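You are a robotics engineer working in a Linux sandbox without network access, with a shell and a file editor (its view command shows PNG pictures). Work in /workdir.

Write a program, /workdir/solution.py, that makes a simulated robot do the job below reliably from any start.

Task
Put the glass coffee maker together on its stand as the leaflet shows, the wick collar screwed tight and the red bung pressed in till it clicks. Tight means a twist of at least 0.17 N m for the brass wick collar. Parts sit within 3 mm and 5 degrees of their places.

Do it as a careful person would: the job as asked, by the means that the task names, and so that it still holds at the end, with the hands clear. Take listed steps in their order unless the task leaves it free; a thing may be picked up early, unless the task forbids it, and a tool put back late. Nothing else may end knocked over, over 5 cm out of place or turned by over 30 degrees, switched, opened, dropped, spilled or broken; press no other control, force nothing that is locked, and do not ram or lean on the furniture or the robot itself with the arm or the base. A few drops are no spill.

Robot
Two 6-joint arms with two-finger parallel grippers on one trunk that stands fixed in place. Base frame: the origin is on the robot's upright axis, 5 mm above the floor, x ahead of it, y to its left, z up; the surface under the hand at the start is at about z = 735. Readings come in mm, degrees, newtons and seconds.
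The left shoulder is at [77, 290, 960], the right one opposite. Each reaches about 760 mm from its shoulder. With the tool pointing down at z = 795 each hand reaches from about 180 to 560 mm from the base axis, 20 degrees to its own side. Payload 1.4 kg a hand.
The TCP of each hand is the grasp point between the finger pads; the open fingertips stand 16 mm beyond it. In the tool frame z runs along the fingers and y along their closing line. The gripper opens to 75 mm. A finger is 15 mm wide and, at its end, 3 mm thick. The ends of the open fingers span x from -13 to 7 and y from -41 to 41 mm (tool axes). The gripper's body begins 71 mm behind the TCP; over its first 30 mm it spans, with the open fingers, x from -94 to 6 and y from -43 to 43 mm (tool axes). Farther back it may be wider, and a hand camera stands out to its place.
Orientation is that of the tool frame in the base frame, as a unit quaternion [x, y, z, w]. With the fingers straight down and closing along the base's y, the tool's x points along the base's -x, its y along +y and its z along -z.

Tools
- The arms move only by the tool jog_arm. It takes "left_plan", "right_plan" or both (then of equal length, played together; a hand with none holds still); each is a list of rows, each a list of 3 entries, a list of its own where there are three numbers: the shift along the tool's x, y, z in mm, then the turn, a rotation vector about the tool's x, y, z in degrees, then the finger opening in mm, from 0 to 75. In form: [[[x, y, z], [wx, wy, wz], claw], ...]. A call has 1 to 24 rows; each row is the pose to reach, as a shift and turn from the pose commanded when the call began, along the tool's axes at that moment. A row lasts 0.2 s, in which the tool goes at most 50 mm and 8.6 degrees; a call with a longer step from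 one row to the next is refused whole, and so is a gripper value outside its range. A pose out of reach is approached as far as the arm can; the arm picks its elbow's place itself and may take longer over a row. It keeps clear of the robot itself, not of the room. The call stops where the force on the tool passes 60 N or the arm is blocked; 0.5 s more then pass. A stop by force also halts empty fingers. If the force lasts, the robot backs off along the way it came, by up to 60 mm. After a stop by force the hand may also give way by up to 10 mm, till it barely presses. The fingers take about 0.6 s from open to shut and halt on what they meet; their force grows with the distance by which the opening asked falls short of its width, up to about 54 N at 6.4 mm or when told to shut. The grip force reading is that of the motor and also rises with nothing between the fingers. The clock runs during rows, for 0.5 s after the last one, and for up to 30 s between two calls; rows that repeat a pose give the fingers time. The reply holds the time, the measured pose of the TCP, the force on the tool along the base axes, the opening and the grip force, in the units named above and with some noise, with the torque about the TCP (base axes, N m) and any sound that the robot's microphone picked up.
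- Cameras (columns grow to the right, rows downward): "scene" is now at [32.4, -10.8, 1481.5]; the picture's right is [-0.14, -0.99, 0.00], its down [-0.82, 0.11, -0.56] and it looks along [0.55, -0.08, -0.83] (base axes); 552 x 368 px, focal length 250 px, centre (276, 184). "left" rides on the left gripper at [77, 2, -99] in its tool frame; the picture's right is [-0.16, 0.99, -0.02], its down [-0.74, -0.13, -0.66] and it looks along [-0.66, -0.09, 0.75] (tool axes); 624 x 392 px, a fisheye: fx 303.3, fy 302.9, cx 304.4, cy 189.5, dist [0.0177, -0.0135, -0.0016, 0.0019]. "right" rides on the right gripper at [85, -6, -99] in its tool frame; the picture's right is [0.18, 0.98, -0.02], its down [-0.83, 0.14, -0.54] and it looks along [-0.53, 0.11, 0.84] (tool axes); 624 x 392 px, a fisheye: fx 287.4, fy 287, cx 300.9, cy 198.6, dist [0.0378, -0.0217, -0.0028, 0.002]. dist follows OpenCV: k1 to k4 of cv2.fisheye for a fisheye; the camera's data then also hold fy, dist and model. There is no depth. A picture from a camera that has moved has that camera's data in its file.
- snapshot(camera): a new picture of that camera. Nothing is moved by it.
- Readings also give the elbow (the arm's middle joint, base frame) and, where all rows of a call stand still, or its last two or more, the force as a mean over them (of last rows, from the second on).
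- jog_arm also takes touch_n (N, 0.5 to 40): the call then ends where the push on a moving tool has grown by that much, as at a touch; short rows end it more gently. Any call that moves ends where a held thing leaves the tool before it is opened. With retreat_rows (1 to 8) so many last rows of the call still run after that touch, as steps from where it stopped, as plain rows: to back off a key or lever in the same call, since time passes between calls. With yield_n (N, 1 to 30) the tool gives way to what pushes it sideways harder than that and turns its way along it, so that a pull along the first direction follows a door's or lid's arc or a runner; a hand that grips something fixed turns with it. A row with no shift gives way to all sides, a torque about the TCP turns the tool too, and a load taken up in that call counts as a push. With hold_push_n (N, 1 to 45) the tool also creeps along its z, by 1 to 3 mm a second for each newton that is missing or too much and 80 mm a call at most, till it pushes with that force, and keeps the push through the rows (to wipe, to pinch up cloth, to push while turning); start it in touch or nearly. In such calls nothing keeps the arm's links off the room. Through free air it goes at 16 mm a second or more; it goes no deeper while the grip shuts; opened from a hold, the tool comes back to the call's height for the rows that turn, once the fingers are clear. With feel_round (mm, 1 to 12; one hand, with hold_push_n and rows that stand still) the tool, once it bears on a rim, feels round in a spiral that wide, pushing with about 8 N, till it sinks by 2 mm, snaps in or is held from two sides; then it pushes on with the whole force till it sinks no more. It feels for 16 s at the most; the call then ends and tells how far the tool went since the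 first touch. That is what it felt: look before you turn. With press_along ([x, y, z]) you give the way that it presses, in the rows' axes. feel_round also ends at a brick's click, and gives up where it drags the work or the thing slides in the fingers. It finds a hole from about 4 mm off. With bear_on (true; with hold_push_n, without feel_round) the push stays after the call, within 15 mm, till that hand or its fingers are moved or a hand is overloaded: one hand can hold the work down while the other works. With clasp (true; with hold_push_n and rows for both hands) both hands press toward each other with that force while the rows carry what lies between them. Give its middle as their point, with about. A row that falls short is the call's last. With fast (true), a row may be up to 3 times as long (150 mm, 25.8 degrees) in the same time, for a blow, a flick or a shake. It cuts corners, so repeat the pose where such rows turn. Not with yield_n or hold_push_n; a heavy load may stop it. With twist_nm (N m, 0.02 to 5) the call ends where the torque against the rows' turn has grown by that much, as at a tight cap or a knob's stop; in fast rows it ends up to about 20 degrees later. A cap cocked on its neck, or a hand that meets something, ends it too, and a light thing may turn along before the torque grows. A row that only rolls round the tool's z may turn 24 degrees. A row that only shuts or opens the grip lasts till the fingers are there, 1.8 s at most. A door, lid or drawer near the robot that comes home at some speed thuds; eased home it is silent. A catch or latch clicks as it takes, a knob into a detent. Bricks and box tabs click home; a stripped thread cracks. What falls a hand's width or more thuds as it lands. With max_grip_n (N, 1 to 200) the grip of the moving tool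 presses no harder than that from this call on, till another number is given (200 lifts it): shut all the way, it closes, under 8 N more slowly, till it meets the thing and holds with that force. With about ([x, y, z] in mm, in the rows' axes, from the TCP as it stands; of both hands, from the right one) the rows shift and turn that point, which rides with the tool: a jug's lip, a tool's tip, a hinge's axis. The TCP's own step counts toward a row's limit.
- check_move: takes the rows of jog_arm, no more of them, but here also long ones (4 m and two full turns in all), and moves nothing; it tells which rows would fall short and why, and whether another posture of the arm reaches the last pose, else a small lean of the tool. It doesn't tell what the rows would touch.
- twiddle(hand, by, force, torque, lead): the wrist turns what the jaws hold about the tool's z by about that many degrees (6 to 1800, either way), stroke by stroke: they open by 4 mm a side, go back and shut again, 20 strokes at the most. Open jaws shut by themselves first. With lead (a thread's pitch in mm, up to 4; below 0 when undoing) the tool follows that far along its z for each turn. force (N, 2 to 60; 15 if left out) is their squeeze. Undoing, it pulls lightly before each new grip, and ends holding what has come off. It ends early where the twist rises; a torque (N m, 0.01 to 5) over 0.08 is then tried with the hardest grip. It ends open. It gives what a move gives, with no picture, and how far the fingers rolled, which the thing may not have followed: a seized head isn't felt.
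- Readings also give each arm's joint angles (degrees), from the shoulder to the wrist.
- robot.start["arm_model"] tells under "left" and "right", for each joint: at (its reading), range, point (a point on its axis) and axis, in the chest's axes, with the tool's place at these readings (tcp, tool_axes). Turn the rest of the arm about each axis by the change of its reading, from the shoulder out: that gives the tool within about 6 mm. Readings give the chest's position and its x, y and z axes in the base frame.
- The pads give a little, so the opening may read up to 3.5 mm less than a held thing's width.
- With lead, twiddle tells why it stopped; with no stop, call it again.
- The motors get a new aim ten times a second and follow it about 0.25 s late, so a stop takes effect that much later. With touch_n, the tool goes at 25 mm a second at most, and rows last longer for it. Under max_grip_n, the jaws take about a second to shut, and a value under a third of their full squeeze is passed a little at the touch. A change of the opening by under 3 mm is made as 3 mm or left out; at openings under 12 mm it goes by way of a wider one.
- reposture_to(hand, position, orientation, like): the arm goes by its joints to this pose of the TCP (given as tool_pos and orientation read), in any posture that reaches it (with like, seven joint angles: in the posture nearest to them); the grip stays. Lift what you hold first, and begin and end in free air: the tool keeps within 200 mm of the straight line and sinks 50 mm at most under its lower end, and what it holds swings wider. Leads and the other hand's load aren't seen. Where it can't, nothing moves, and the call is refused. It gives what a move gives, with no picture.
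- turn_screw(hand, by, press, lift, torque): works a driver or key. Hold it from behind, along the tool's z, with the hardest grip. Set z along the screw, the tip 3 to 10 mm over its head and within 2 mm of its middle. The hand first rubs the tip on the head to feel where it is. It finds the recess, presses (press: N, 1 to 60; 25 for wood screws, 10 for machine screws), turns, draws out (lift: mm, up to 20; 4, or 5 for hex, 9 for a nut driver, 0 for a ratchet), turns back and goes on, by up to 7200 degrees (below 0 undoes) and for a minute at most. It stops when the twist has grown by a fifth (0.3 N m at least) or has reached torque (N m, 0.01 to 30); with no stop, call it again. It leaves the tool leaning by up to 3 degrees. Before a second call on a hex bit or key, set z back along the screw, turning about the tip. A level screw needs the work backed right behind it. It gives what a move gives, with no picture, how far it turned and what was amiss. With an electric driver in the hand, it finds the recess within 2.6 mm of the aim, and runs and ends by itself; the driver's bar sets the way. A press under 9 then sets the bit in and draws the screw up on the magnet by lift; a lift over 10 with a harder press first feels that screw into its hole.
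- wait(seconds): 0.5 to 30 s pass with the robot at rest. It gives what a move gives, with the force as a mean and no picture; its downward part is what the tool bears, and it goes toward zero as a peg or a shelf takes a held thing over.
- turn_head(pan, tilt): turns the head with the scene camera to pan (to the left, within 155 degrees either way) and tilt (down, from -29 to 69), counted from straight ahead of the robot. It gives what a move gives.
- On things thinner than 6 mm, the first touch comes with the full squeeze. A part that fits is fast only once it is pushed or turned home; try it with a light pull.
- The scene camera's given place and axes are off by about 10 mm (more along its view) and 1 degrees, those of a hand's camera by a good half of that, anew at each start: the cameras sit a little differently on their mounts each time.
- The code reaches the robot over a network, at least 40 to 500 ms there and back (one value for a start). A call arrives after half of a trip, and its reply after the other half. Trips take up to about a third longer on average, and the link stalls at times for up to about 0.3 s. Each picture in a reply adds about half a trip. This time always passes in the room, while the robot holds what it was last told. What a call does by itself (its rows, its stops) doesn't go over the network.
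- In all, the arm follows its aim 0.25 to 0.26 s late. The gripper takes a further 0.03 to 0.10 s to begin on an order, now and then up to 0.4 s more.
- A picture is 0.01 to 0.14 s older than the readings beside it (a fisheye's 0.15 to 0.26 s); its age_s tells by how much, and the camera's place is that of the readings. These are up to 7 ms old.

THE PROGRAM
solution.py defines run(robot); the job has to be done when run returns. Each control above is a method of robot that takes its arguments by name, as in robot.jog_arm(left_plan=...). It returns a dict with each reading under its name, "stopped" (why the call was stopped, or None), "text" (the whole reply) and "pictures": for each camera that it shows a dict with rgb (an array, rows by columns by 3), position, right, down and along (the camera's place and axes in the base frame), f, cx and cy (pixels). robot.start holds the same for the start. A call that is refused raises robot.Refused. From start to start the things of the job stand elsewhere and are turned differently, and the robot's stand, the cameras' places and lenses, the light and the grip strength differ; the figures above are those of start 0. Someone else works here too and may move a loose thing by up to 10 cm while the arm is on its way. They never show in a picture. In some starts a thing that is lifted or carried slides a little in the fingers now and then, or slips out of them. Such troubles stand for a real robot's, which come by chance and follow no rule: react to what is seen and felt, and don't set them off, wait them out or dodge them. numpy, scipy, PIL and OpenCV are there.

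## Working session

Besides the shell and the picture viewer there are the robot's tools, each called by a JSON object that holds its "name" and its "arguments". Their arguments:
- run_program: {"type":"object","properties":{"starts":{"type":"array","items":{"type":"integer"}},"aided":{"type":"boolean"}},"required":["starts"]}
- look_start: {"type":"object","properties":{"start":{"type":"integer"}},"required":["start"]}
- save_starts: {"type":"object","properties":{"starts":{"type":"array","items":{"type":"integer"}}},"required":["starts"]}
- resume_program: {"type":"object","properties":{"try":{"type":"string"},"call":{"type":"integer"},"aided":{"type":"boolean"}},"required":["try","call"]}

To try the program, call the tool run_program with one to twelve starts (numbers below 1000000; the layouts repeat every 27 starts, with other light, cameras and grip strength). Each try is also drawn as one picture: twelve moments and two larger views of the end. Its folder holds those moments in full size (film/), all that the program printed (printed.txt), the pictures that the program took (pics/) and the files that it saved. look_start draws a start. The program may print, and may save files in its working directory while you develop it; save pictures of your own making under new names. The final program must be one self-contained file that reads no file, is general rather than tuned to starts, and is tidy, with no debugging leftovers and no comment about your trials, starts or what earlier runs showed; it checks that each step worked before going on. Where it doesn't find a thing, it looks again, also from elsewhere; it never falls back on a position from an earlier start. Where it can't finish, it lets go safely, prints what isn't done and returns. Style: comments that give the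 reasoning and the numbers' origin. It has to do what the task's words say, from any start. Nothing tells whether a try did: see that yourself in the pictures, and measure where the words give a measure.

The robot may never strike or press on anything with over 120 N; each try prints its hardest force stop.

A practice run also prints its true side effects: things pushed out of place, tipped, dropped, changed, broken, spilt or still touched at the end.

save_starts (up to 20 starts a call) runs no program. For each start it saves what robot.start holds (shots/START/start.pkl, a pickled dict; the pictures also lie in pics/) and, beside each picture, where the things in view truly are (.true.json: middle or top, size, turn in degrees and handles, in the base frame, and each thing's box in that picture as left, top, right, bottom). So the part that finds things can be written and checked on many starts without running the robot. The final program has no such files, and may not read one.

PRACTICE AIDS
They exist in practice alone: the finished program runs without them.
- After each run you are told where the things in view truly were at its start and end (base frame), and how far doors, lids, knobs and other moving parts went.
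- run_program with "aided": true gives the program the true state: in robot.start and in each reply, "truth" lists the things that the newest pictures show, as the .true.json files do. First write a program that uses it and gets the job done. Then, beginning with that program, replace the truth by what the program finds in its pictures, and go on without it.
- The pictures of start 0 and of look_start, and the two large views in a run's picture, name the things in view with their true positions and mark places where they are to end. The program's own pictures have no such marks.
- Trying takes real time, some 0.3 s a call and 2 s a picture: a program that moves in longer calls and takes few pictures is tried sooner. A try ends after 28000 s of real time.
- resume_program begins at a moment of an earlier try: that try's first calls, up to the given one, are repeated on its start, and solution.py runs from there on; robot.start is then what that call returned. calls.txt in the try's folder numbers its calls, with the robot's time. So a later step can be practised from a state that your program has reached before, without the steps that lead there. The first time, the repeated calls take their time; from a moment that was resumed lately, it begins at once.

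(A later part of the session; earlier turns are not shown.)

```bash
cd /workdir && cat src/90_job.py src/95_run.py dev/full.py dev/h.py dev/mk.sh dev/x17.py
```

```text
# ------------------------------------------------------------------- the job

COLLAR_FOOT = 30.5     # above the burner's, when it is screwed down
STROKE = 106.0         # the wrist rolls 118 degrees either way
THREAD = 1150.0        # the collar seats after three turns
TABLE_PRESS = 22.0     # N; the table then holds the burner with 0.1 N m, twice what the thread runs with
TIGHT = 0.32           # N m; 0.17 are asked, and the reading is good to about 0.06
BUNG_PRESS = 53.0      # N; a push fit may take 42, friction costs a few, and the robot stops at 60
TRIES = 5
FINGERTIP = np.array([0.0, 0.0, 14.2])


class Job:
    """The leaflet's steps."""

    def __init__(self, robot):
        self.world = World()
        self.rig = Rig(robot, self.world)
        self.sight = Sight(self.rig)
        self.handler = Handler(self.rig, self.sight)

    # ---- the wick collar

    def can_screw(self, hand, spot):
        """Whether the hand, pointing down, can roll all the way round a burner at this spot."""
        rig, radial = self.rig, bearing(spot - self.rig.models[hand].base)
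        for yaw in np.linspace(-STROKE, STROKE, 9):
            joints = rig.solve(hand, Berth(spot).tool(nominal_grip("lamp", 0), radial + yaw), slack=6)
            if joints is None or rig.clearance(hand, joints, HOLDS["lamp"].opening, ("burner", "collar", "lamp", "table")) < 18:
                return False
        return 280 < np.linalg.norm((spot - rig.models[hand].base)[:2]) < 420

    def workplace(self, name):
        """Have the burner stand where a hand can screw it; returns that hand."""
        handler, places = self.handler, self.world.places
        collar = self.rig.held(handler.holder("collar")) if handler.holder("collar") else places.get("collar", places.get(name))
        hands = sorted(HANDS, key=lambda hand: -SIDE[hand] * collar[1, 3])
        for _ in range(4):
            if name in places and self.can_screw(hands[0], places[name][:3, 3]):
                return hands[0]
            for hand in list(self.rig.loads):
                if self.rig.loads[hand][0] != name:
                    self.lay_aside(hand)
            spots = handler.free_spots(name, np.array([380, 200 * SIDE[hands[0]], 0]))
            spot = next((spot for spot in spots if self.can_screw(hands[0], spot)), None)
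            if spot is None:
                hands.reverse()
            else:
                handler.put(handler.fetch(name, flat_berth(spot)), spot)
        raise Trouble("no room to screw the collar on")

    def start_collar(self):
        hand = self.workplace("burner")
        self.handler.fetch("collar", self.handler.seat_berth("collar", hands=(hand,), pitches=(0,)))
        if not self.sight.check("burner", OTHER[hand], [self.rig.look(OTHER[hand])]):
            raise Trouble("the burner was moved")
        self.handler.insert(hand)
        if not self.sight.review(hand, self.handler.home("collar"), {"globe"}) and not self.can_screw(hand, self.world.places["burner"][:3, 3]):
            raise Trouble("the globe was moved into the way")
        self.run_down(hand, THREAD)

    def roll(self, hand, berth, grip, yaw, pace, press=0.0):
        """Roll the hand about the collar to a yaw (from the arm's own direction)."""
        rig, radial = self.rig, bearing(berth.position - self.rig.models[hand].base)
        start = wrap(hand_yaw(rig.tool(hand)) - radial)
        yaws = radial + np.linspace(start, yaw, int(abs(yaw - start) / 8) + 2)[1:]
        if not rig.follow(hand, [berth.tool(grip, yaw) for yaw in yaws], pace, -press * UP, (0, 0, HOLDS["collar"].depth)):
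            raise Trouble("the hand was stopped while it turned the collar")
        return start - yaw

    def run_down(self, hand, angle):
        """Turn the held collar down its thread, pressing so that the table holds the burner."""
        rig, world, handler = self.rig, self.world, self.handler
        while True:
            berth, grip = Berth(rig.held(hand)[:3, 3]), rig.loads[hand][1]
            for press in (TABLE_PRESS / 2, TABLE_PRESS):
                rig.follow(hand, [berth.tool(grip, hand_yaw(rig.tool(hand)))], 15, -press * UP, (0, 0, HOLDS["collar"].depth))
            angle -= self.roll(hand, berth, grip, -STROKE, 28, TABLE_PRESS)
            self.roll(hand, berth, grip, -STROKE, 15)
            del rig.loads[hand]
            rig.grip(hand, HOLDS["lamp"].opening)
            # From here on the two count as one; the collar is at most 4.5 mm higher than that shape has it.
            world.places.pop("burner", None)
            world.loose.discard("burner")
            world.places["lamp"] = pose(np.r_[berth.position[:2], world.table])
            world.loose.add("lamp")
            berth, grip = Berth(world.places["lamp"][:3, 3] + 2 * UP), nominal_grip("lamp", 0)
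            yaw = STROKE if angle > 0 else 0
            self.roll(hand, berth, grip, yaw, 36)
            rig.adapt(hand)
            if not handler.close_on(hand, "lamp", grip, hand_yaw(rig.tool(hand)), backs=(2,)):
                raise Trouble("lost the collar while turning it")
            if angle <= 0:
                return

    def meeting(self, hand):
        """Where this hand can hold the lamp in the air by its collar while the other takes its body
        from the side: the berth, this hand's yaw, and the other's grip and yaw."""
        rig, other, best = self.rig, OTHER[hand], (-np.inf,)
        R = hand_axes(0, 90)
        side_grip = inverse(pose(11 * UP - 6 * R[:, 2], R))
        for x, y, height in product((340, 370, 400), (90, 130, 170, 210), (150, 175, 200)):
            berth = Berth(np.array([x, y * SIDE[hand], self.world.table + height]))
            across = bearing(berth.position - rig.models[other].base)
            T = berth.tool(side_grip, across)
            postures = [(other, rig.solve(other, T)), (other, rig.solve(other, backed(T, 70)))]
            postures += [(hand, rig.solve(hand, berth.tool(rig.loads[hand][1], across + yaw))) for yaw in self.air_stroke(hand)]
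            if all(joints is not None for _, joints in postures):
                room = min(rig.clearance(arm, joints, touching=HANDS, wary=True) for arm, joints in postures)
                score = min(room, 30) + min(*(rig.models[arm].slack(joints) for arm, joints in postures), 12) - height / 50
                best = max(best, (score, berth, across), key=lambda option: option[0]) if room > 12 else best
        if len(best) == 1:
            raise Trouble("no room for both hands at the burner")
        return best[1], best[2], side_grip

    @staticmethod
    def air_stroke(hand):
        """First and last yaw, from that of the other hand, between which the grippers clear each other."""
        return (10, -60) if hand == "left" else (60, -10)

    def twist(self, hand):
        """The torque about the vertical on the hand, as a mean of several readings."""
        return np.mean([self.rig.call("wait", seconds=0.5)[hand + "_wrist_torque"][2] for _ in range(4)])

    def lift_lamp(self):
        """Lift the burner by its collar with a hand that points down; returns that hand."""
        rig, world, handler = self.rig, self.world, self.handler
        hand = handler.holder("lamp")
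        if hand is None or lean(rig.loads[hand][1]) < 172:
            hand = self.workplace("lamp")
            handler.fetch("lamp", Berth(world.places["lamp"][:3, 3], 35, hands=(hand,), pitches=(0,)))
        self.sight.rest(OTHER[hand])
        self.sight.rise(hand, world.table + 85)
        view, held = rig.look(hand), rig.held(hand)
        lifted, left = (self.sight.fit("burner", T, [2, 2, 2, 0, 0, 0], [view]) for T in (held, pose([*held[:2, 3], world.table])))
        if is_good(left) and left.share > lifted.share:
            rig.loads[hand] = "collar", rig.loads[hand][1] @ pose(COLLAR_FOOT * UP)
            world.places["burner"] = left.T
            world.loose.add("burner")
            raise Trouble("the collar has not caught its thread")
        self.sight.measure_grip(hand)
        return hand

    def take_body(self, hand, side_grip, across):
        """Shut this hand on the body of the burner that hangs from the other."""
        rig, lamp = self.rig, self.rig.held(OTHER[hand])
        for back in (30, 0):
            fit = self.sight.fit("lamp", lamp, [3, 3, 3, 1, 1, 0], [rig.look(hand)])
            if not is_good(fit):
                raise Trouble("the second hand cannot see the burner")
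            lamp = fit.T
            rig.settle(hand, backed(Berth(lamp[:3, 3]).tool(side_grip, across), back), 1.5 + back / 10)
        if abs(rig.grip(hand, 0, max_grip_n=40) - HOLDS["burner"].width) > 4:
            raise Trouble("the second hand missed the burner")

    def wrench(self, hand, first, last):
        """Turn the collar in small steps, stroke after stroke, till the twist that is felt says tight."""
        rig, load = self.rig, self.rig.loads[hand]
        berth, grip = Berth(rig.held(hand)[:3, 3]), load[1]
        for _ in range(int(THREAD / (first - last)) + 2):
            yaw, felt = first, 0.0
            while yaw > last:
                # Against a hard stop the two wrists' springs build up 0.09 N m a degree.
                yaw -= 4 if felt < TIGHT / 2 else 1.5
                rig.follow(hand, [berth.tool(grip, yaw)], 12)
                felt = rig.reply[hand + "_wrist_torque"][2]
                if felt > TIGHT - 0.05 and self.twist(hand) > TIGHT:
                    rig.follow(hand, [berth.tool(grip, hand_yaw(rig.tool(hand)) + 2)], 10)
                    return
            del rig.loads[hand]
            rig.grip(hand, HOLDS["lamp"].opening)
            rig.move(hand, berth.tool(grip, first), pace=30)
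            rig.settle(hand, berth.tool(grip, first), 2)
            rig.loads[hand] = load
            rig.grip(hand, 0)
        raise Trouble("the collar does not get tight")

    def screw_collar(self):
        rig = self.rig
        if "lamp" not in self.world.places and not self.handler.holder("lamp"):
            self.start_collar()
        hand = self.lift_lamp()
        berth, across, side_grip = self.meeting(hand)
        other, grip, (first, last) = OTHER[hand], rig.loads[hand][1], across + np.array(self.air_stroke(hand))
        rig.travel(hand, rig.solve(hand, berth.tool(grip, first)))
        rig.grip(other, OPEN)
        rig.travel(other, rig.solve(other, backed(berth.tool(side_grip, across), 70)))
        try:
            self.take_body(other, side_grip, across)
            self.wrench(hand, first, last)
        finally:
            rig.grip(other, OPEN)
            rig.move(other, backed(rig.tool(other), 70))

    # ---- the burner

    def guide(self, distance):
        """A point of the guide's middle line on the plate, so far before the ring's middle."""
        return apply(self.world.places["stand"], [-distance, 0, Stand.PLATE_TOP])

    def place_lamp(self):
        """Stand the lamp in the mouth of the guide: nearer than 50 mm the fingers would meet the ring."""
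        rig, handler = self.rig, self.handler
        hand = handler.fetch("lamp", flat_berth(self.guide(52), pitches=(50, 56)))
        yaw = handler.bring(hand, flat_berth(self.guide(52)))
        if not self.sight.check("stand", OTHER[hand], [rig.look(hand)]):
            raise Trouble("the stand was moved")
        handler.set_down(hand, flat_berth(self.guide(52)), yaw)

    def pusher(self, R, distance):
        """The tool's pose with these axes whose shut fingertips touch a lamp so far before its place."""
        lamp, ahead = self.guide(distance), self.world.places["stand"][:3, 0]
        T = pose(lamp - 26 * ahead + 13 * UP - R @ FINGERTIP, R)
        for _ in range(3):
            T = shifted(T, SHAPES["lamp"].distance(apply(T, gripper_points(0)) - lamp).min() * ahead)
        return T

    def push_stance(self, distance):
        """The hand and axes for the push. Only a gripper turned on its side fits between table and ring."""
        rig, options = self.rig, []
        for hand, yaw, pitch, roll in product(HANDS, range(-45, 46, 15), (48, 56), (-90, -70, 70, 90)):
            R = hand_axes(bearing(self.world.places["stand"][:3, 0]) + yaw, pitch) @ turn([0, 0, roll])
            first, last = self.pusher(R, distance + 8), self.pusher(R, -2)
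            natural = rig.solve(hand, first @ pose(axes=turn([0, 0, -roll])), slack=-8)
            postures = [None if natural is None else rig.solve(hand, first, natural + [0, 0, 0, 0, 0, -roll])]
            for T in (last, backed(first, 50)):
                postures.append(None if postures[-1] is None else rig.solve(hand, T, postures[0]))
            if postures[-1] is not None:
                room = min(rig.clearance(hand, joints, 0, ("lamp",)) for joints in postures)
                score = 2 * min(room, 9) + min(*map(rig.models[hand].slack, postures), 12) - abs(yaw) / 6
                options += [(score, hand, R, postures[-1])] * (room > 4)
        if not options:
            raise Trouble("no hand can push the burner in")
        return max(options, key=lambda option: option[0])[1:]

    def slide_lamp(self):
        rig, world, handler = self.rig, self.world, self.handler

        def distance():
            return -apply(inverse(world.places["stand"]), world.places["lamp"][:3, 3])[0]

        if "lamp" in world.loose or handler.holder("lamp"):
            self.place_lamp()
        for hand in HANDS:
            self.sight.rest(hand)
        hand, R, posture = self.push_stance(distance())
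        rig.grip(hand, 0, max_grip_n=20)
        rig.travel(hand, posture)
        self.sight.review(hand, self.guide(110), {"globe"})
        view = rig.look(hand)
        if not (self.sight.confirm("stand", [view]) and self.sight.confirm("lamp", [view])):
            raise Trouble("cannot see the burner on the stand")
        first = self.pusher(R, distance() + 8)
        rig.settle(hand, first)
        # 2 mm beyond the guide's end the soft arm pushes with about a newton, too little to move the stand.
        rig.move(hand, self.pusher(R, -2), pace=2.5, free=False)
        rig.move(hand, self.pusher(R, 30), pace=6)
        rig.move(hand, backed(rig.tool(hand), 30), pace=8)
        if not handler.is_home("lamp", hand):
            raise Trouble("the burner is not under the ring")

    # ---- the glassware

    def assemble(self, name):
        handler = self.handler
        hand = handler.fetch(name, handler.seat_berth(name))
        handler.insert(hand)
        handler.release(hand)
        if name != "bung" and not handler.is_home(name, hand):
            raise Trouble(f"the {name} does not sit right")

    def press_bung(self):
        """Press on the bung's top with both fingertips, harder and harder, till it snaps in."""
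        rig, world = self.rig, self.world
        for hand in HANDS:
            self.sight.rest(hand)
        world.places["bung"] = pose(self.handler.home("bung"))
        top, tip = apply(world.places["bung"], SHAPES["bung"].height * UP), FINGERTIP + [5.5, 0, 0]
        hand = min(HANDS, key=lambda hand: np.linalg.norm(top - rig.models[hand].base))
        # The steeper the hand, the less the push bends its soft wrist.
        steepest = (hand_axes(bearing(top - rig.models[hand].base), pitch) for pitch in range(10, 50, 3))
        R = next((R for R in steepest if rig.solve(hand, pose(top + 25 * UP - R @ tip, R)) is not None), None)
        if R is None:
            raise Trouble("the bung is out of reach")
        rig.grip(hand, 27)    # the tips then stand midway between the bung's hole and its edge
        rig.travel(hand, rig.solve(hand, pose(top + 25 * UP - R @ tip, R)))
        if not self.sight.confirm("bung", [rig.look(hand)]):
            raise Trouble("cannot see the bung in the globe's neck")
        T = pose(apply(world.places["bung"], SHAPES["bung"].height * UP) - R @ tip, R)
        rig.settle(hand, shifted(T, 4 * UP))
        rig.move(hand, shifted(T, -2 * UP), pace=2, free=False)
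        T, model = rig.tool(hand), rig.models[hand]
        for force in np.arange(BUNG_PRESS % 4 + 4, BUNG_PRESS + 1, 4):
            # An aim that is 200 mm ahead of the tool counts as a blocked arm, except in a held push.
            aim, options = model.chain(rig.aim[hand])[0], {}
            if apart(aim, model.chain(rig.motors[hand])[0])[0] > 150:
                options = dict(hold_push_n=float(min(force, 45)), press_along=(-aim[2, :3]).tolist())
                rig.aim_unsure[hand] = True
            if not rig.follow(hand, [T], 14, -force * UP, tip, **options) or "snap" in rig.heard:
                break
        rig.follow(hand, [T], 20)
        for height in (10, 25, 25):
            rig.move(hand, shifted(T, height * UP), pace=6, free=rig.tool(hand)[2, 3] > T[2, 3] + 3)
        if "snap" not in rig.heard:
            raise Trouble("the bung has not clicked")
        if not self.handler.is_home("bung", hand):
            raise Trouble("the bung does not sit right")

    # ---- the whole

    def lay_aside(self, hand):
        """Put the held part down safely: back into the rack, or onto a free spot of the table."""
        rig, handler, (name, grip) = self.rig, self.handler, self.rig.loads[hand]
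        if name in self.world.slots:
            berth = handler.source(name, self.world.slots[name])
            yaw = handler.bring(hand, berth)
            grip = rig.loads[hand][1]
            rig.settle(hand, berth.tool(grip, yaw, berth.rise - 12), 0.8, grip[:3, 3])
            rig.ease(hand, berth.tool(grip, yaw, berth.rise - 28), rows=12)
            rig.move(hand, berth.tool(grip, yaw), pace=3.5, free=False)
            handler.release(hand)
        else:
            spots = handler.free_spots(name, rig.held(hand)[:3, 3])
            spot = next((spot for spot in spots if handler.stance(hand, name, grip, flat_berth(spot))[1] is not None), None)
            if spot is None:
                raise Trouble(f"no room to put the {name} down")
            handler.put(hand, spot)

    def recover(self, trouble):
        """Get back to a state from which a step can be tried again."""
        rig, world = self.rig, self.world
        for hand in set(HANDS) - set(rig.loads):
            if rig.opening[hand] == 0:
                rig.relax(hand)
                rig.grip(hand, min(rig.width(hand) + 20, OPEN))
                rig.move(hand, backed(rig.tool(hand), 30), pace=8)
        if isinstance(trouble, Dropped):
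            name, last = trouble.name, world.places[trouble.name][:3, 3]
            world.places[name] = pose([*last[:2], world.table])
            if name in world.slots and np.linalg.norm((world.slots[name][:3, 3] - last)[:2]) < 15:
                world.places[name] = world.slots[name]
            else:
                world.loose.add(name)
            self.sight.check(name, trouble.hand)

    def attempt(self, text, step):
        """Do a step, with some more tries if it goes wrong. False if it cannot be done."""
        trouble = None
        for _ in range(TRIES):
            try:
                if trouble:
                    self.recover(trouble)
                step()
                return True
            except (Trouble, self.rig.robot.Refused) as error:
                trouble = error
                print(f"{text}: {error}")
        return False

    def withdraw(self):
        for hand in HANDS:
            while hand in self.rig.loads:
                self.lay_aside(hand)
        for hand in HANDS:
            self.sight.rest(hand)

    def steps(self):
        return [("Finding the parts", self.sight.survey),
                ("Screwing the wick collar tight", self.screw_collar),
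                ("Sliding the burner under the ring", self.slide_lamp),
                ("Setting the globe into the ring", lambda: self.assemble("globe")),
                ("Setting the bung into the globe", lambda: self.assemble("bung")),
                ("Pressing the bung in", self.press_bung),
                ("Putting the funnel through the bung", lambda: self.assemble("funnel")),
                ("Putting the filter rod into the funnel", lambda: self.assemble("rod")),
                ("Putting the lid on", lambda: self.assemble("lid"))]


def run(robot):
    job = Job(robot)
    steps = job.steps()
    while steps and job.attempt(*steps[0]):
        steps.pop(0)
    job.attempt("Clearing the hands", job.withdraw)
    print("Not done: " + "; ".join(text for text, _ in steps) + "." if steps else "The coffee maker is put together.")
trace(Job,'workplace','start_collar','run_down','lift_lamp','take_body','wrench','place_lamp','slide_lamp','assemble','press_bung','lay_aside','recover')
trace(Handler,'insert','enter','is_home','close_on','set_down','stopover');trace(Sight,'review','check','measure_grip')
Berth.__repr__=lambda s:str(s.position.round(1))
import traceback
def after(cls,n,f):
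    g=getattr(cls,n)
    def k(s,*a,**kw):
        out=g(s,*a,**kw);f(s,out,*a,**kw);return out
    setattr(cls,n,k)
def tr(r,n):
    t=r.robot.truth.get('burner' if n=='lamp' else n);return '' if not t else f"| true {t['centre'][:2]} foot {t['foot_top_z'][0]} tilt {t['tilt']}"
def rel(r):
    t=r.robot.truth;return wrap(t['collar']['yaw']-t['burner']['yaw']) if 'collar' in t and 'burner' in t else ''
after(Job,'twist',lambda s,t,h:log('   twist %.3f'%t))
def _fo(s,ok,h,poses,pace,force=(0,0,0),*a,**k):
    if all(s.opening[x]==0 for x in HANDS) and s.width(OTHER[h])>40: log('     w yaw %.1f'%hand_yaw(s.tool(h)),'M',s.reply[h+'_wrist_torque'][2],s.reply[OTHER[h]+'_wrist_torque'][2],'lag6 %.1f'%(s.aim[h]-s.motors[h])[5],'rel',rel(s))
    elif s.opening[h]==27: log('     p',np.round(force[2]),s.tool(h)[:3,3].round(1),s.reply[h+'_force'],list(k),tr(s,'bung'))
after(Rig,'follow',_fo)
def _ea(s,o,h,T,rows=2):
    if rows>2: n,g=s.loads[h];log('   ease in',n,(s.held(h)[:3,3]-(T@g)[:3,3]).round(1),tr(s,n))
after(Rig,'ease',_ea)
after(Handler,'close_on',lambda s,o,h,n,*a,**k:log('   closed',o,s.rig.width(h),tr(s.rig,n),*(('rel',rel(s.rig),tr(s.rig,'collar')) if n=='lamp' else ())))
after(Sight,'measure_grip',lambda s,o,h:log('   grip',o,s.rig.held(h)[:3,3].round(1),'lean %.1f'%lean(s.rig.held(h)),tr(s.rig,s.rig.loads[h][0])))
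after(Handler,'is_home',lambda s,o,n,h:log('   home',o,tr(s.rig,n)))
def job_of(robot,path=None):
    r=begin(robot,path);j=Job.__new__(Job);j.rig,j.world=r,r.world;j.sight=Sight(r);j.handler=Handler(r,j.sight);return j
def go(robot,path=None,first=0,last=99,pre=None):
    j=job_of(robot,path);r=j.rig;cnt=[0]
    def wrapped(step):
        def f():
            try: step()
            except Exception as e:
                log('TROUBLE',r.robot.n,repr(e),' < '.join(f.name for f in traceback.extract_tb(e.__traceback__)[::-1] if len(f.name)>1));tell(r,*r.robot.fresh);cnt[0]+=1;mark(r,f'trouble{cnt[0]}');raise
        return f
    try:
        if pre: pre(j)
        for k,(text,step) in enumerate(j.steps()):
            if first<=k<=last:
                QUIET[0]=k==0
                if not j.attempt(text,wrapped(step)): log('FAILED',text);break
                mark(r,f'step{k}')
                if k==0: log({n:T[:3,3].round(1).tolist() for n,T in r.world.places.items()});tell(r,*r.robot.truth)
        j.attempt('clear',wrapped(j.withdraw))
    finally: finish(r)
# dev harness appended after src: recording
import pickle,time
np.set_printoptions(precision=2,suppress=True,linewidth=200)
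def tpose(t): return pose(t['centre'][:2]+[t['foot_top_z'][0]],turn([0,0,t['yaw']+90]))@pose([12.1,0,0]) if 'stand' in t['name'] else pose(t['centre'][:2]+[t['foot_top_z'][0]])
class Spy:
    def __init__(s,robot): s.robot=robot;s.start=robot.start;s.Refused=robot.Refused;s.n=0;s.truth={};s.log=[];s.fresh=[];s.note(robot.start)
    def note(s,r):
        for t in r.get('truth') or []: s.truth[t['name'].split()[-1]]=t
    def __getattr__(s,name):
        def f(**k):
            r=getattr(s.robot,name)(**k);s.n+=1;s.note(r)
            if name=='snapshot': s.last=r['pictures'][k['camera']];s.fresh=[t['name'].split()[-1] for t in r.get('truth') or []]
            s.log.append((name,k,{a:b for a,b in r.items() if a!='pictures'}))
            extra={a:b for a,b in r.items() if not a.startswith(('left_','right_','chest','head','text','truth','pictures','time_s','stopped in','stops so far','taken')) and 'joints allow' not in a and b is not None}
            if extra: log('   !',s.n,extra)
            return r
        return f
LOG=open('dbg.txt','w');KEEP=[]
def log(*a): print(*a,file=LOG,flush=True)
def nameof(sh): return next((n for n,s in SHAPES.items() if s is sh),None) or '^'+nameof(sh.shape)
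_fit=fit_shape;QUIET=[False]
def fit_shape(shape,start,spread,sightings,pivot=(0,0,0)):
    f=_fit(shape,start,spread,sightings,pivot)
    if not QUIET[0]:
        log('     fit %-8s'%nameof(shape),[getattr(s[0],'no',-1) for s in sightings],'d',(apply(f.T,pivot)-apply(start,pivot)).round(1),'rot',turn_of(f.T[:3,:3]@start[:3,:3].T).round(1),'share %.2f n %d'%(f.share,f.count))
        KEEP.append(('fit',nameof(shape),getattr(shape,'level',None),start,spread,pivot,f.T,[(getattr(v,'no',-1),fr,[(n,T) for s,T in o for n in SHAPES if SHAPES[n] is s]) for v,fr,o in sightings]))
    return f
_look=Rig.look
def look(s,h):
    v=_look(s,h);v.no=s.robot.n
    KEEP.append(('view',v.no,h,s.robot.last,v.joints,v.widths,v.loads));return v
Rig.look=look
def trace(cls,*names):
    for n in names:
        def mk(f,n):
            def g(s,*a,**k):
                r=getattr(s,'rig',s);log(f'{r.robot.n} {r.reply["time_s"]:.0f}s >{n}',*[x.round(1) if isinstance(x,np.ndarray) and x.ndim==1 else x for x in a if not(isinstance(x,(list,np.ndarray)) and np.ndim(x)!=1) and not (isinstance(x,list) and x and isinstance(x[0],View))])
                return f(s,*a,**k)
            return g
        if hasattr(cls,n): setattr(cls,n,mk(getattr(cls,n),n))
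trace(Handler,'pick','put','release','bring','fetch','line_up','lower');trace(Sight,'search','watch')
def say(r,h,tag=''):
    T=r.tool(h);p=r.reply
    log(f"{r.robot.n} {p['time_s']:6.1f} {tag:10s} p",T[:3,3].round(1),'z',(T[:3,2]*57.3).round(1),'yaw %.1f'%hand_yaw(T),'F',p[h+'_force'],'M',p[h+'_wrist_torque'],'w',p[h+'_width'],p[h+'_grasp_force'],*(('held',r.held(h)[:3,3].round(1)) if h in r.loads else ()))
def tell(r,*names):
    for n in names:
        t=r.robot.truth.get(n)
        if t: log('      truth',n,'' if n in r.robot.fresh else '(old)',t['centre'],'yaw',t['yaw'],'tilt',t['tilt'],t['foot_top_z'])
def state(r):
    w=r.world
    return dict(start=r.first,err={h:r.models[h].error for h in HANDS},rig={k:getattr(r,k) for k in 'motors aim aim_unsure play drag bias opening loads span heard'.split()},reply={k:v for k,v in r.reply.items() if k!='pictures'},
      table=w.table,slots=w.slots,places=w.places,loose=w.loose,fixtures=[(s.radius,s.height,T) for s,T in w.fixtures],clutter=None if w.clutter is None else np.array(w.clutter.data),truth=r.robot.truth,n=r.robot.n)
def mark(r,tag): pickle.dump(state(r),open(f'state_{tag}.pkl','wb'));log('== mark',tag,'call',r.robot.n);log('   time',r.reply['time_s'])
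def restore(robot,path):
    d=pickle.load(open(path,'rb'));w=World();r=Rig(type('R0',(),dict(start=d['start'])),w);r.robot=robot;r.first=d['start'];r.reply=d['reply']
    for h in HANDS: r.models[h].error[:]=d['err'][h]
    for k,v in d['rig'].items(): setattr(r,k,v)
    w.table,w.places,w.loose=d['table'],d['places'],d['loose'];w.fixtures=[(cylinder(a,b),T) for a,b,T in d['fixtures']];w.clutter=None if d['clutter'] is None else cKDTree(d['clutter'])
    w.slots=d.get('slots') or {n:w.places[n] for n in RACK_POSTS if n in w.places}
    robot.truth=d['truth'];robot.n=d['n'];return r
def begin(robot,path=None):
    spy=Spy(robot)
    if path: r=restore(spy,path)
    else: r=Rig(spy,World());r.first=robot.start
    return r
def finish(r): pickle.dump((r.first,{h:r.models[h].error for h in HANDS},KEEP,r.robot.log),open('keep.pkl','wb'))
#!/bin/sh
cd /workdir; cat src/[1-8]*.py src/90_job.py dev/h.py dev/full.py "$1" > solution.py; python3 -m py_compile solution.py
def run(robot): go(robot)
```

View /workdir/start0/pics/000_scene.png

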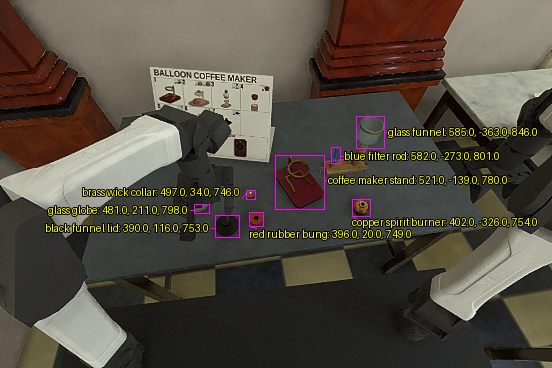

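```bash
cd /workdir && ls runs | tail -20; ls runs/031_start5; grep -n "assemble funnel" runs/031_start5/dbg.txt | head; awk '/assemble funnel/{f=1} f' runs/031_start5/dbg.txt | head -120; nproc; free -g
```

```text
024_start5
025_start5
026_start5
027_start5
028_start0
028_start1
028_start2
028_start3
028_start4
028_start5
029_start5
030_start5
031_start0
031_start1
031_start2
031_start3
031_start4
031_start5
031_start6
031_start7
calls.txt
dbg.txt
film
film.png
keep.pkl
pics
printed.txt
solution.py
state_step0.pkl
state_step1.pkl
state_step2.pkl
state_step3.pkl
state_step4.pkl
state_step5.pkl
state_trouble1.pkl
state_trouble10.pkl
state_trouble2.pkl
state_trouble3.pkl
state_trouble4.pkl
state_trouble5.pkl
state_trouble6.pkl
state_trouble7.pkl
state_trouble8.pkl
state_trouble9.pkl
284:470 798s >assemble funnel
326:512 879s >assemble funnel
354:524 896s >assemble funnel
385:543 926s >assemble funnel
417:573 984s >assemble funnel
470 798s >assemble funnel
470 798s >fetch funnel [ 495.7 -100.2  837.2]
471 802s >pick funnel Plan(score=34.0, hand='right', pitch=70)
473 807s >review right [ 542.3 -348.2  738.7] {'globe'}
473 807s >close_on right funnel -5.690305515105766
     fit funnel   [475] d [ 3.1 -0.8  0.9] rot [-0.1  0.  -0. ] share 0.68 n 302
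     fit funnel   [480] d [ 1.5 -1.8  0.7] rot [-0.4 -0.8  0. ] share 0.69 n 374
   closed True 72.8 | true [539.0, -349.0] foot 747.0 tilt 0
484 824s >measure_grip right
     fit funnel   [486] d [-0.1  0.  -0.1] rot [-0.1 -0.4  0.4] share 0.64 n 461
     fit funnel   [486] d [-0.3  0.   0. ] rot [-0.1 -0.6  0.4] share 0.64 n 460
   grip True [ 541.6 -348.1  851.2] lean 0.3 | true [534.0, -348.0] foot 857.0 tilt 1
486 826s >insert right
486 826s >bring right [ 495.7 -100.2  837.2]
487 832s >measure_grip right
     fit funnel   [489] d [ 0.2  0.1 -0.1] rot [-0.1  0.3  0.2] share 0.59 n 461
     fit funnel   [489] d [-1.5  0.   0.7] rot [-0.  -0.7  0.1] share 0.57 n 470
   grip True [494.2 -99.6 956.4] lean 0.7 | true [487.0, -102.0] foot 962.0 tilt 1
489 833s >enter right 24.634659843517625
490 835s >watch left
496 848s >line_up right 24.634659843517625 3.0
     fit ^bung    [493] d [ 0.5 -0.   0.5] rot [-0.  0.  0.] share 0.53 n 161
     fit ^bung    [496] d [-6.5 -3.9  2.2] rot [ 0. -0.  0.] share 0.51 n 187
     fit ^bung    [498] d [0. 0. 0.] rot [0. 0. 0.] share 0.00 n 0
     fit funnel   [493, 496] d [-5.6 -1.6  2.7] rot [-1.1  0.3 -0. ] share 0.37 n 392
     fit ^bung    [501] d [-6.6 -4.3  2. ] rot [ 0. -0.  0.] share 0.61 n 185
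     fit ^bung    [503] d [0. 0. 0.] rot [0. 0. 0.] share 0.00 n 0
     fit funnel   [501] d [-0.4  0.4  0.8] rot [-0.4  0.1 -0. ] share 0.40 n 211
   ease in funnel [ 0.4 -0.7  0.9] | true [494.0, -101.0] foot 933.0 tilt 1
TROUBLE 512 Trouble('the funnel sticks in the bung') insert < assemble < <lambda>
      truth stand  [481.0, -97.0, 777.0] yaw -100.0 tilt 0 [732.0, 822.0]
      truth burner  [493.0, -99.0, 765.0] yaw -156.0 tilt 0 [746.0, 784.0]
      truth globe  [493.0, -98.0, 871.0] yaw -117.0 tilt 0 [808.0, 933.0]
      truth funnel  [492.0, -100.0, 1055.0] yaw -62.0 tilt 1 [958.0, 1152.0]
      truth rod  [541.0, -258.0, 798.0] yaw -92.0 tilt 0 [749.0, 847.0]
      truth lid  [352.0, -208.0, 750.0] yaw -114.0 tilt 0 [732.0, 767.0]
      truth collar  [493.0, -99.0, 787.0] yaw 140.0 tilt 0 [776.0, 798.0]
      truth bung  [493.0, -98.0, 932.0] yaw -126.0 tilt 0 [918.0, 945.0]
      truth leaflet  [735.0, 159.0, 865.0] yaw -89.0 tilt 0 [732.0, 998.0]
== mark trouble1 call 512
   time 878.9
512 879s >recover the funnel sticks in the bung
512 879s >assemble funnel
512 879s >fetch funnel [ 495.7 -100.2  837.2]
512 879s >insert right
512 879s >bring right [ 495.7 -100.2  837.2]
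513 880s >measure_grip right
     fit funnel   [515] d [-0.3 -0.4 -0.1] rot [-0.  -0.3  0. ] share 0.24 n 374
     fit funnel   [515] d [ 0.9 -1.2  5.6] rot [-0.  -5.3 -0.1] share 0.41 n 452
   grip True [513.3 -94.  954.1] lean 5.3 | true [493.0, -100.0] foot 959.0 tilt 1
515 881s >enter right 24.634659843517625
516 883s >watch left
522 895s >line_up right 24.634659843517625 3.0
     fit ^bung    [519] d [0.6 2.  0.5] rot [0. 0. 0.] share 0.60 n 189
     fit ^bung    [522] d [-6.9 -3.5  2.3] rot [ 0. -0. -0.] share 0.59 n 187
     fit ^bung    [524] d [0. 0. 0.] rot [0. 0. 0.] share 0.00 n 0
     fit funnel   [519, 522] d [ 0.3 -4.1  1.6] rot [-0.1  0.1 -0. ] share 0.23 n 400
TROUBLE 524 Trouble('cannot see the funnel over the bung') line_up < enter < insert < assemble < <lambda>
      truth stand  [481.0, -97.0, 777.0] yaw -100.0 tilt 0 [732.0, 822.0]
      truth burner  [493.0, -99.0, 765.0] yaw -156.0 tilt 0 [746.0, 784.0]
      truth globe  [493.0, -98.0, 871.0] yaw -117.0 tilt 0 [808.0, 933.0]
      truth funnel  [484.0, -104.0, 1051.0] yaw -62.0 tilt 5 [951.0, 1150.0]
      truth rod  [541.0, -258.0, 798.0] yaw -92.0 tilt 0 [749.0, 847.0]
      truth lid  [352.0, -208.0, 750.0] yaw -114.0 tilt 0 [732.0, 767.0]
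      truth collar  [493.0, -99.0, 787.0] yaw 140.0 tilt 0 [776.0, 798.0]
      truth bung  [493.0, -98.0, 932.0] yaw -126.0 tilt 0 [918.0, 945.0]
      truth leaflet  [735.0, 159.0, 865.0] yaw -89.0 tilt 0 [732.0, 998.0]
== mark trouble2 call 524
   time 896.0
524 896s >recover cannot see the funnel over the bung
524 896s >assemble funnel
524 896s >fetch funnel [ 495.7 -100.2  837.2]
524 896s >insert right
524 896s >bring right [ 495.7 -100.2  837.2]
526 901s >measure_grip right
     fit funnel   [528] d [ 0.1 -0.7  0.4] rot [-0.2  1.1  0.4] share 0.51 n 463
     fit funnel   [528] d [ 0.5 -0.7  0.3] rot [-0.2  2.4  0.6] share 0.51 n 463
   grip True [ 493.7 -100.7  956.2] lean 1.2 | true [484.0, -104.0] foot 959.0 tilt 6
528 902s >enter right 24.634659843517625
529 905s >watch left
535 918s >line_up right 24.634659843517625 3.0
     fit ^bung    [532] d [1.6 1.2 0.2] rot [ 0.  0. -0.] share 0.63 n 158
     fit ^bung    [535] d [-0.9 -0.7  2.4] rot [ 0. -0.  0.] share 0.42 n 186
     fit ^bung    [537] d [0. 0. 0.] rot [0. 0. 0.] share 0.00 n 0
     fit funnel   [532, 535] d [-1.2  2.4 -6.8] rot [ 0.4  0.  -0. ] share 0.35 n 438
     fit ^bung    [541] d [-0.3 -0.9  2.4] rot [ 0. -0.  0.] share 0.43 n 186
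     fit ^bung    [543] d [0. 0. 0.] rot [0. 0. 0.] share 0.00 n 0
     fit funnel   [541] d [-0.9 -0.1 -0.7] rot [ 1.1  2.3 -0. ] share 0.32 n 209
TROUBLE 543 Trouble('cannot see the funnel over the bung') line_up < enter < insert < assemble < <lambda>
      truth stand  [481.0, -97.0, 777.0] yaw -100.0 tilt 0 [732.0, 822.0]
      truth burner  [493.0, -99.0, 765.0] yaw -156.0 tilt 0 [746.0, 784.0]
      truth globe  [493.0, -98.0, 871.0] yaw -117.0 tilt 0 [808.0, 933.0]
      truth funnel  [486.0, -105.0, 1051.0] yaw -62.0 tilt 5 [952.0, 1150.0]
      truth rod  [541.0, -258.0, 798.0] yaw -92.0 tilt 0 [749.0, 847.0]
      truth lid  [352.0, -208.0, 750.0] yaw -114.0 tilt 0 [732.0, 767.0]
      truth collar  [493.0, -99.0, 787.0] yaw 140.0 tilt 0 [776.0, 798.0]
      truth bung  [493.0, -98.0, 932.0] yaw -126.0 tilt 0 [918.0, 945.0]
      truth leaflet  [735.0, 159.0, 865.0] yaw -89.0 tilt 0 [732.0, 998.0]
== mark trouble3 call 543
   time 925.8
543 926s >recover cannot see the funnel over the bung
543 926s >assemble funnel
543 926s >fetch funnel [ 495.7 -100.2  837.2]
543 926s >insert right
543 926s >bring right [ 495.7 -100.2  837.2]
545 932s >measure_grip right
     fit funnel   [547] d [-0.8 -0.7  1.3] rot [ 0.5 -0.8 -1.1] share 0.35 n 436
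     fit funnel   [547] d [-9.6 -1.2  1.1] rot [ 0.2  5.4 -0.5] share 0.45 n 435
   grip True [ 487.4 -106.2  965.3] lean 5.4 | true [485.0, -106.0] foot 966.0 tilt 5
547 932s >enter right 24.634659843517625
548 934s >watch left
554 947s >line_up right 24.634659843517625 3.0
     fit ^bung    [551] d [1.  1.2 0.3] rot [0. 0. 0.] share 0.63 n 161
     fit ^bung    [554] d [-7.  -3.2  2.6] rot [ 0. -0.  0.] share 0.57 n 185
     fit ^bung    [556] d [0. 0. 0.] rot [0. 0. 0.] share 0.00 n 0
     fit funnel   [551, 554] d [-7.4 -3.4  0.8] rot [ 0.5 -0.8 -0. ] share 0.54 n 402
     fit ^bung    [562] d [-6.7 -3.5  2.4] rot [ 0. -0. -0.] share 0.54 n 185
     fit ^bung    [564] d [0. 0. 0.] rot [0. 0. 0.] share 0.00 n 0
     fit funnel   [562] d [-0.3  0.5  0.9] rot [-0.7  0.1  0. ] share 0.52 n 202
   ease in funnel [ 0.3 -0.3 -0.2] | true [494.0, -99.0] foot 931.0 tilt 1
2
               total        used        free      shared  buff/cache   available
Mem:               3           0           3           0           0           3
Swap:              0           0           0
```

```bash
cd /workdir && cat dev/kv.py dev/lib.py | head -80; for s in 1 4 6 7; do echo == $s; awk '/assemble funnel/{f=1} /assemble rod/{f=0} f' runs/031_start$s/dbg.txt | grep -v "truth\|\^bung" | sed -n '/>insert/,$p' | head -50; done
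```

```text
exec(open('/workdir/dev/vw.py').read())
def keep(run):
    first,E,K,L=pickle.load(open(f'runs/{run}/keep.pkl','rb'));M={h:ArmModel(first,h) for h in HANDS}
    for h in HANDS: M[h].error[:]=E[h]
    V={k[1]:View(k[2],k[3],M,k[4],k[5],k[6]) for k in K if k[0]=='view'}
    return M,V,[k for k in K if k[0]=='fit'],L
def showfits(run,sel=None,out='v/a.png',cols=4,size=380,half=None,dots=True):
    M,V,F,L=keep(run);ims=[]
    for i,f in enumerate(F):
        if sel is not None and i not in sel and i-len(F) not in sel: continue
        _,n,level,start,spread,pivot,T,S=f;sh=SHAPES[n.strip('^')];sh2=Upper(sh,level) if level else sh
        if level: sh2.radius=sh.radius
        for no,fr,o in S:
            if no in V: ims.append(lab(overlay(V[no],[(sh2,fr@T)],half,[(SHAPES[a],b) for a,b in o],size,dots),f'{i} {n} v{no}'))
    grid(ims,cols,out)
def rig_of(path):
    d=pickle.load(open(path,'rb'));w=World();r=Rig(type('R0',(),dict(start=d['start'])),w);r.reply=d['reply']
    for h in HANDS: r.models[h].error[:]=d['err'][h]
    for k,v in d['rig'].items(): setattr(r,k,v)
    w.table,w.places,w.loose=d['table'],d['places'],d['loose'];w.fixtures=[(cylinder(a,b),T) for a,b,T in d['fixtures']];w.clutter=None if d['clutter'] is None else cKDTree(d['clutter'])
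    S=Sight(r);return r,S,Handler(r,S)
if __name__=='__main__' and len(sys.argv)>1: showfits(sys.argv[1],[int(a) for a in sys.argv[2:]] or None)
import glob,pickle,sys,time,os
import numpy as np
np.set_printoptions(precision=2,suppress=True,linewidth=200)
for _f in sorted(glob.glob('/workdir/src/*.py')): exec(compile(open(_f).read(),_f,'exec'))
== 1
462 848s >insert right
462 848s >bring right [ 509.5 -148.   846.8]
463 854s >measure_grip right
     fit funnel   [465] d [ 0.8  0.3 -0.4] rot [-0.1  0.4  0.2] share 0.58 n 409
     fit funnel   [465] d [ 1.1  0.2 -0.5] rot [-0.1  0.5  0.2] share 0.59 n 406
   grip True [ 506.1 -148.9  965.2] lean 0.8 | true [509.0, -155.0] foot 969.0 tilt 0
465 856s >enter right 18.66279539811042
466 858s >watch left
473 872s >line_up right 18.66279539811042 3.0
     fit funnel   [470, 473] d [-1.4  0.5  3.4] rot [ 0.1 -0.9  0. ] share 0.64 n 403
     fit funnel   [479] d [ 0.   0.2 -0. ] rot [ 0.1 -0.4  0. ] share 0.46 n 206
   ease in funnel [0.6 0.3 1.4] | true [512.0, -153.0] foot 942.0 tilt 1
488 901s >release right
491 906s >is_home funnel right
     fit funnel   [493] d [2.3 1.  2. ] rot [-0.3  0.4  0. ] share 0.79 n 285
493 907s >watch left
     fit funnel   [493, 496, 499] d [-0.7 -1.   0.7] rot [-1.   0.9 -0. ] share 0.52 n 674
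   home True | true [513.0, -153.0] foot 851.0 tilt 0
== mark step6 call 499
   time 919.2
== 4
542 1113s >insert right
542 1113s >bring right [490.9  -1.3 844.6]
543 1120s >measure_grip right
     fit funnel   [545] d [ 0.8  0.2 -0.4] rot [-0.   0.6  0.1] share 0.51 n 406
     fit funnel   [545] d [ 2.6 -0.1 -1.3] rot [ 0.1  1.7 -0.2] share 0.58 n 400
   grip True [482.9  -8.2 961.9] lean 2.3 | true [486.0, -6.0] foot 967.0 tilt 0
545 1121s >enter right 34.738212669785455
546 1124s >watch left
553 1140s >line_up right 34.738212669785455 3.0
     fit funnel   [550, 553] d [0.  0.3 6.5] rot [ 0.8 -0.8  0. ] share 0.41 n 378
     fit funnel   [559] d [ 1.  -0.1  0.3] rot [-0.4 -0.7  0. ] share 0.51 n 189
     fit funnel   [564] d [-0.3 -0.2 -0.2] rot [-0.   0.2 -0. ] share 0.45 n 194
   ease in funnel [ 0.1 -0.8  1.6] | true [491.0, -2.0] foot 936.0 tilt 1
573 1177s >release right
576 1183s >is_home funnel right
     fit funnel   [578] d [0.1 0.1 2.2] rot [-0.6  0.2  0. ] share 0.73 n 315
578 1184s >watch left
     fit funnel   [578, 581, 584] d [-1.4 -2.6  1. ] rot [-2.6  1.  -0. ] share 0.52 n 689
584 1198s >watch right
     fit funnel   [578, 581, 584, 587, 591] d [-0.5 -0.8  0.1] rot [-0.9  0.5 -0. ] share 0.50 n 1182
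   home True | true [491.0, -2.0] foot 848.0 tilt 0
== mark step6 call 591
   time 1213.8
== 6
462 804s >insert right
462 804s >bring right [516.8   2.6 846.4]
463 810s >measure_grip right
     fit funnel   [465] d [-0.4  0.2  0.2] rot [-0.1 -0.3  0.1] share 0.59 n 433
     fit funnel   [465] d [ 0.6 -0.1 -0.3] rot [ 0.3  0.1 -0.6] share 0.55 n 431
   grip True [517.6   2.2 967.6] lean 0.7 | true [525.0, -1.0] foot 970.0 tilt 1
465 811s >enter right 33.49118130174967
466 814s >watch left
473 828s >line_up right 33.49118130174967 3.0
     fit funnel   [470, 473] d [ 0.2 -2.2  5.9] rot [-0.1 -0.2  0. ] share 0.51 n 371
     fit funnel   [481] d [ 0.1 -0.3 -0.2] rot [ 0.  -0.3 -0. ] share 0.57 n 189
   ease in funnel [-0.7 -1.   0.5] | true [525.0, 2.0] foot 938.0 tilt 0
490 858s >release right
493 863s >is_home funnel right
     fit funnel   [495] d [0.6 1.2 1.9] rot [-0.4 -0.  -0. ] share 0.71 n 301
495 864s >watch left
     fit funnel   [495, 498, 501] d [-0.7 -0.5  1.1] rot [-1.6  0.8  0. ] share 0.58 n 680
   home True | true [526.0, 2.0] foot 850.0 tilt 0
== mark step6 call 501
   time 876.2
== 7
493 858s >insert right
493 858s >bring right [510.9 -69.6 856.8]
494 864s >measure_grip right
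     fit funnel   [496] d [ 0.6 -0.1 -0.3] rot [ 0.1  0.2 -0.2] share 0.56 n 420
     fit funnel   [496] d [ 0.9 -0.1 -0.4] rot [ 0.1  0.5 -0.2] share 0.56 n 417
   grip True [511.7 -71.5 978. ] lean 0.3 | true [508.0, -77.0] foot 982.0 tilt 0
496 865s >enter right 27.077044740000503
497 868s >watch left
503 879s >line_up right 27.077044740000503 3.0
     fit funnel   [500, 503] d [-1.   0.3 -0.2] rot [-0.1 -1.1 -0. ] share 0.62 n 377
     fit funnel   [509] d [0.2 0.3 1.3] rot [-0.7  0.6  0. ] share 0.46 n 184
     fit funnel   [515] d [-0.  -0.   0.6] rot [-0.4 -0.  -0. ] share 0.41 n 186
   ease in funnel [6.8 2.8 7.9] | true [511.0, -74.0] foot 958.0 tilt 2
521 900s >line_up right 27.077044740000503 3.0
     fit funnel   [521] d [-1.8 -0.7  4. ] rot [-0.4  0.6 -0. ] share 0.57 n 191
     fit funnel   [527] d [ 0.2 -0.3 -0.2] rot [-0.1  0.1  0. ] share 0.53 n 186
   ease in funnel [ 6.1  2.8 11.8] | true [512.0, -74.0] foot 958.0 tilt 3
533 915s >line_up right 27.077044740000503 3.0
     fit funnel   [533] d [-1.1 -2.3  0.6] rot [-0.2  1.   0. ] share 0.60 n 183
     fit funnel   [541] d [-0.3 -0.2 -0. ] rot [-0.2  0.2 -0. ] share 0.60 n 186
   ease in funnel [ 1.4 -2.1  0.4] | true [509.0, -76.0] foot 947.0 tilt 1
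TROUBLE 552 Trouble('the funnel sticks in the bung') insert < assemble < <lambda>
== mark trouble1 call 552
   time 952.6
552 953s >recover the funnel sticks in the bung
552 953s >assemble funnel
552 953s >fetch funnel [510.9 -69.6 856.8]
552 953s >insert right
552 953s >bring right [510.9 -69.6 856.8]
553 953s >measure_grip right
     fit funnel   [555] d [-0.3 -1.   1.4] rot [-0.3  0.9  1. ] share 0.41 n 361
     fit funnel   [555] d [ 1.3 -0.   7.8] rot [-0.2  2.5  0.6] share 0.46 n 405
   grip True [510.3 -68.5 976.7] lean 1.3 | true [508.0, -75.0] foot 973.0 tilt 2
555 954s >enter right 27.077044740000503
556 957s >watch left
562 969s >line_up right 27.077044740000503 3.0
     fit funnel   [559, 562] d [-1.1  0.6 -6.9] rot [-0.3 -0.3  0. ] share 0.66 n 374
     fit funnel   [568] d [0.3 0.3 1.5] rot [-0.5  0.8 -0. ] share 0.47 n 186
     fit funnel   [574] d [ 1.1 -0.3  0.4] rot [-0.2 -0.   0. ] share 0.42 n 187
   ease in funnel [ 1.7 -2.1  1.4] | true [508.0, -77.0] foot 952.0 tilt 1
583 1001s >release right
586 1006s >is_home funnel right
     fit funnel   [588] d [1.4 1.2 1.9] rot [-0.3  0.1 -0. ] share 0.76 n 305
588 1007s >watch left
     fit funnel   [588, 591, 594] d [-1.   0.2  0.9] rot [0.2 0.1 0. ] share 0.62 n 658
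   home True | true [507.0, -75.0] foot 861.0 tilt 0
== mark step6 call 594
   time 1019.2
```

```bash
cd /workdir && cat dev/vw.py; ls -la runs/031_start7/keep.pkl runs/031_start6/keep.pkl; ls runs/031_start7/pics | head -5;  ls runs/031_start7/pics | wc -l; df -h /workdir | tail -1
```

```text
exec(open('/workdir/dev/lib.py').read())
def tpose(t): return pose(t['centre'][:2]+[t['foot_top_z'][0]],turn([0,0,t['yaw']+90]))@pose([12.1,0,0]) if 'stand' in t['name'] else pose(t['centre'][:2]+[t['foot_top_z'][0]])
def loads(run):
    st,L,truth=pickle.load(open(f'{run}/survey.pkl','rb'));M={h:ArmModel(st,h) for h in HANDS}
    return st,M,[View(l['name'],l['picture'],M,l['joints'],l['widths']) for l in L],truth
def grid(ims,cols,out='v/a.png'):
    H=max(i.shape[0] for i in ims);W=max(i.shape[1] for i in ims);rows=-(-len(ims)//cols)
    g=np.zeros((rows*H,cols*W,3),np.uint8)
    for k,i in enumerate(ims): g[k//cols*H:k//cols*H+i.shape[0],k%cols*W:k%cols*W+i.shape[1]]=i
    cv2.imwrite(out,g[...,::-1])
def lab(im,t):
    im=np.ascontiguousarray(im);cv2.putText(im,str(t),(4,14),0,0.5,(255,255,0),1);return im
def bright(im,g=0.7): return (255*(im/255.)**g).astype(np.uint8)
def overlay(v,items,half=None,others=(),size=400,dots=True):
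    shape,T=items[0];c=v.pixels(apply(T,[0,0,shape.height/2]))
    if half is None: half=1.25*max(shape.radius*1.2,shape.height/2)*300/np.linalg.norm(T[:3,3]-v.T[:3,3])
    sc=size/2/half
    A=np.array([[-sc,0,size/2+sc*c[0]],[0,-sc,size/2+sc*c[1]]]) if v.name!='scene' else np.array([[sc,0,size/2-sc*c[0]],[0,sc,size/2-sc*c[1]]])
    im=bright(cv2.warpAffine(v.rgb,A,(size,size),flags=cv2.INTER_CUBIC)).copy()
    for k,(shape,T) in enumerate(items if dots else []):
        P,_=visible_edges(v,shape,T,list(others)+[it for j,it in enumerate(items) if j!=k])
        for p in v.pixels(apply(T,P))@A[:,:2].T+A[:,2]: cv2.circle(im,tuple(np.round(p*16).astype(int)),14,(0,255,0) if k==0 else (0,255,255),-1,cv2.LINE_AA,4)
    return im
I4=np.eye(4)
def calibrated(s):
    run=glob.glob(f'runs/01[45]_start{s}')[0];st,M,V,truth=loads(run);E,X=pickle.load(open(f'{run}/cal.pkl','rb'))
    for h in HANDS: M[h].error[:]=E[h]
    for v in V: v.place();v.mask_gripper()
    return st,M,V,truth,X
def offline(s):
    run=glob.glob(f'runs/01[45]_start{s}')[0];st,L,truth=pickle.load(open(f'{run}/survey.pkl','rb'))
    r=Rig(type('R0',(),dict(start=st)),World());V=[View(l['name'],l['picture'],r.models,l['joints'],l['widths']) for l in L]
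    return r,Sight(r),V,truth
def align(A,B):
    a,b=A.mean(0),B.mean(0);c=((A-a)[:,0]+1j*(A-a)[:,1]).conj()@((B-b)[:,0]+1j*(B-b)[:,1]);R=turn([0,0,np.degrees(np.angle(c))]);return pose(b-R@a,R)
-rw-r--r-- 1 agent agent  95197236 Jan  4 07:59 runs/031_start6/keep.pkl
-rw-r--r-- 1 agent agent 113816528 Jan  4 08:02 runs/031_start7/keep.pkl
000_left.json
000_left.png
000_right.json
000_right.png
000_scene.json
304
/dev/vda        252G  3.1G   79G   4% /
```

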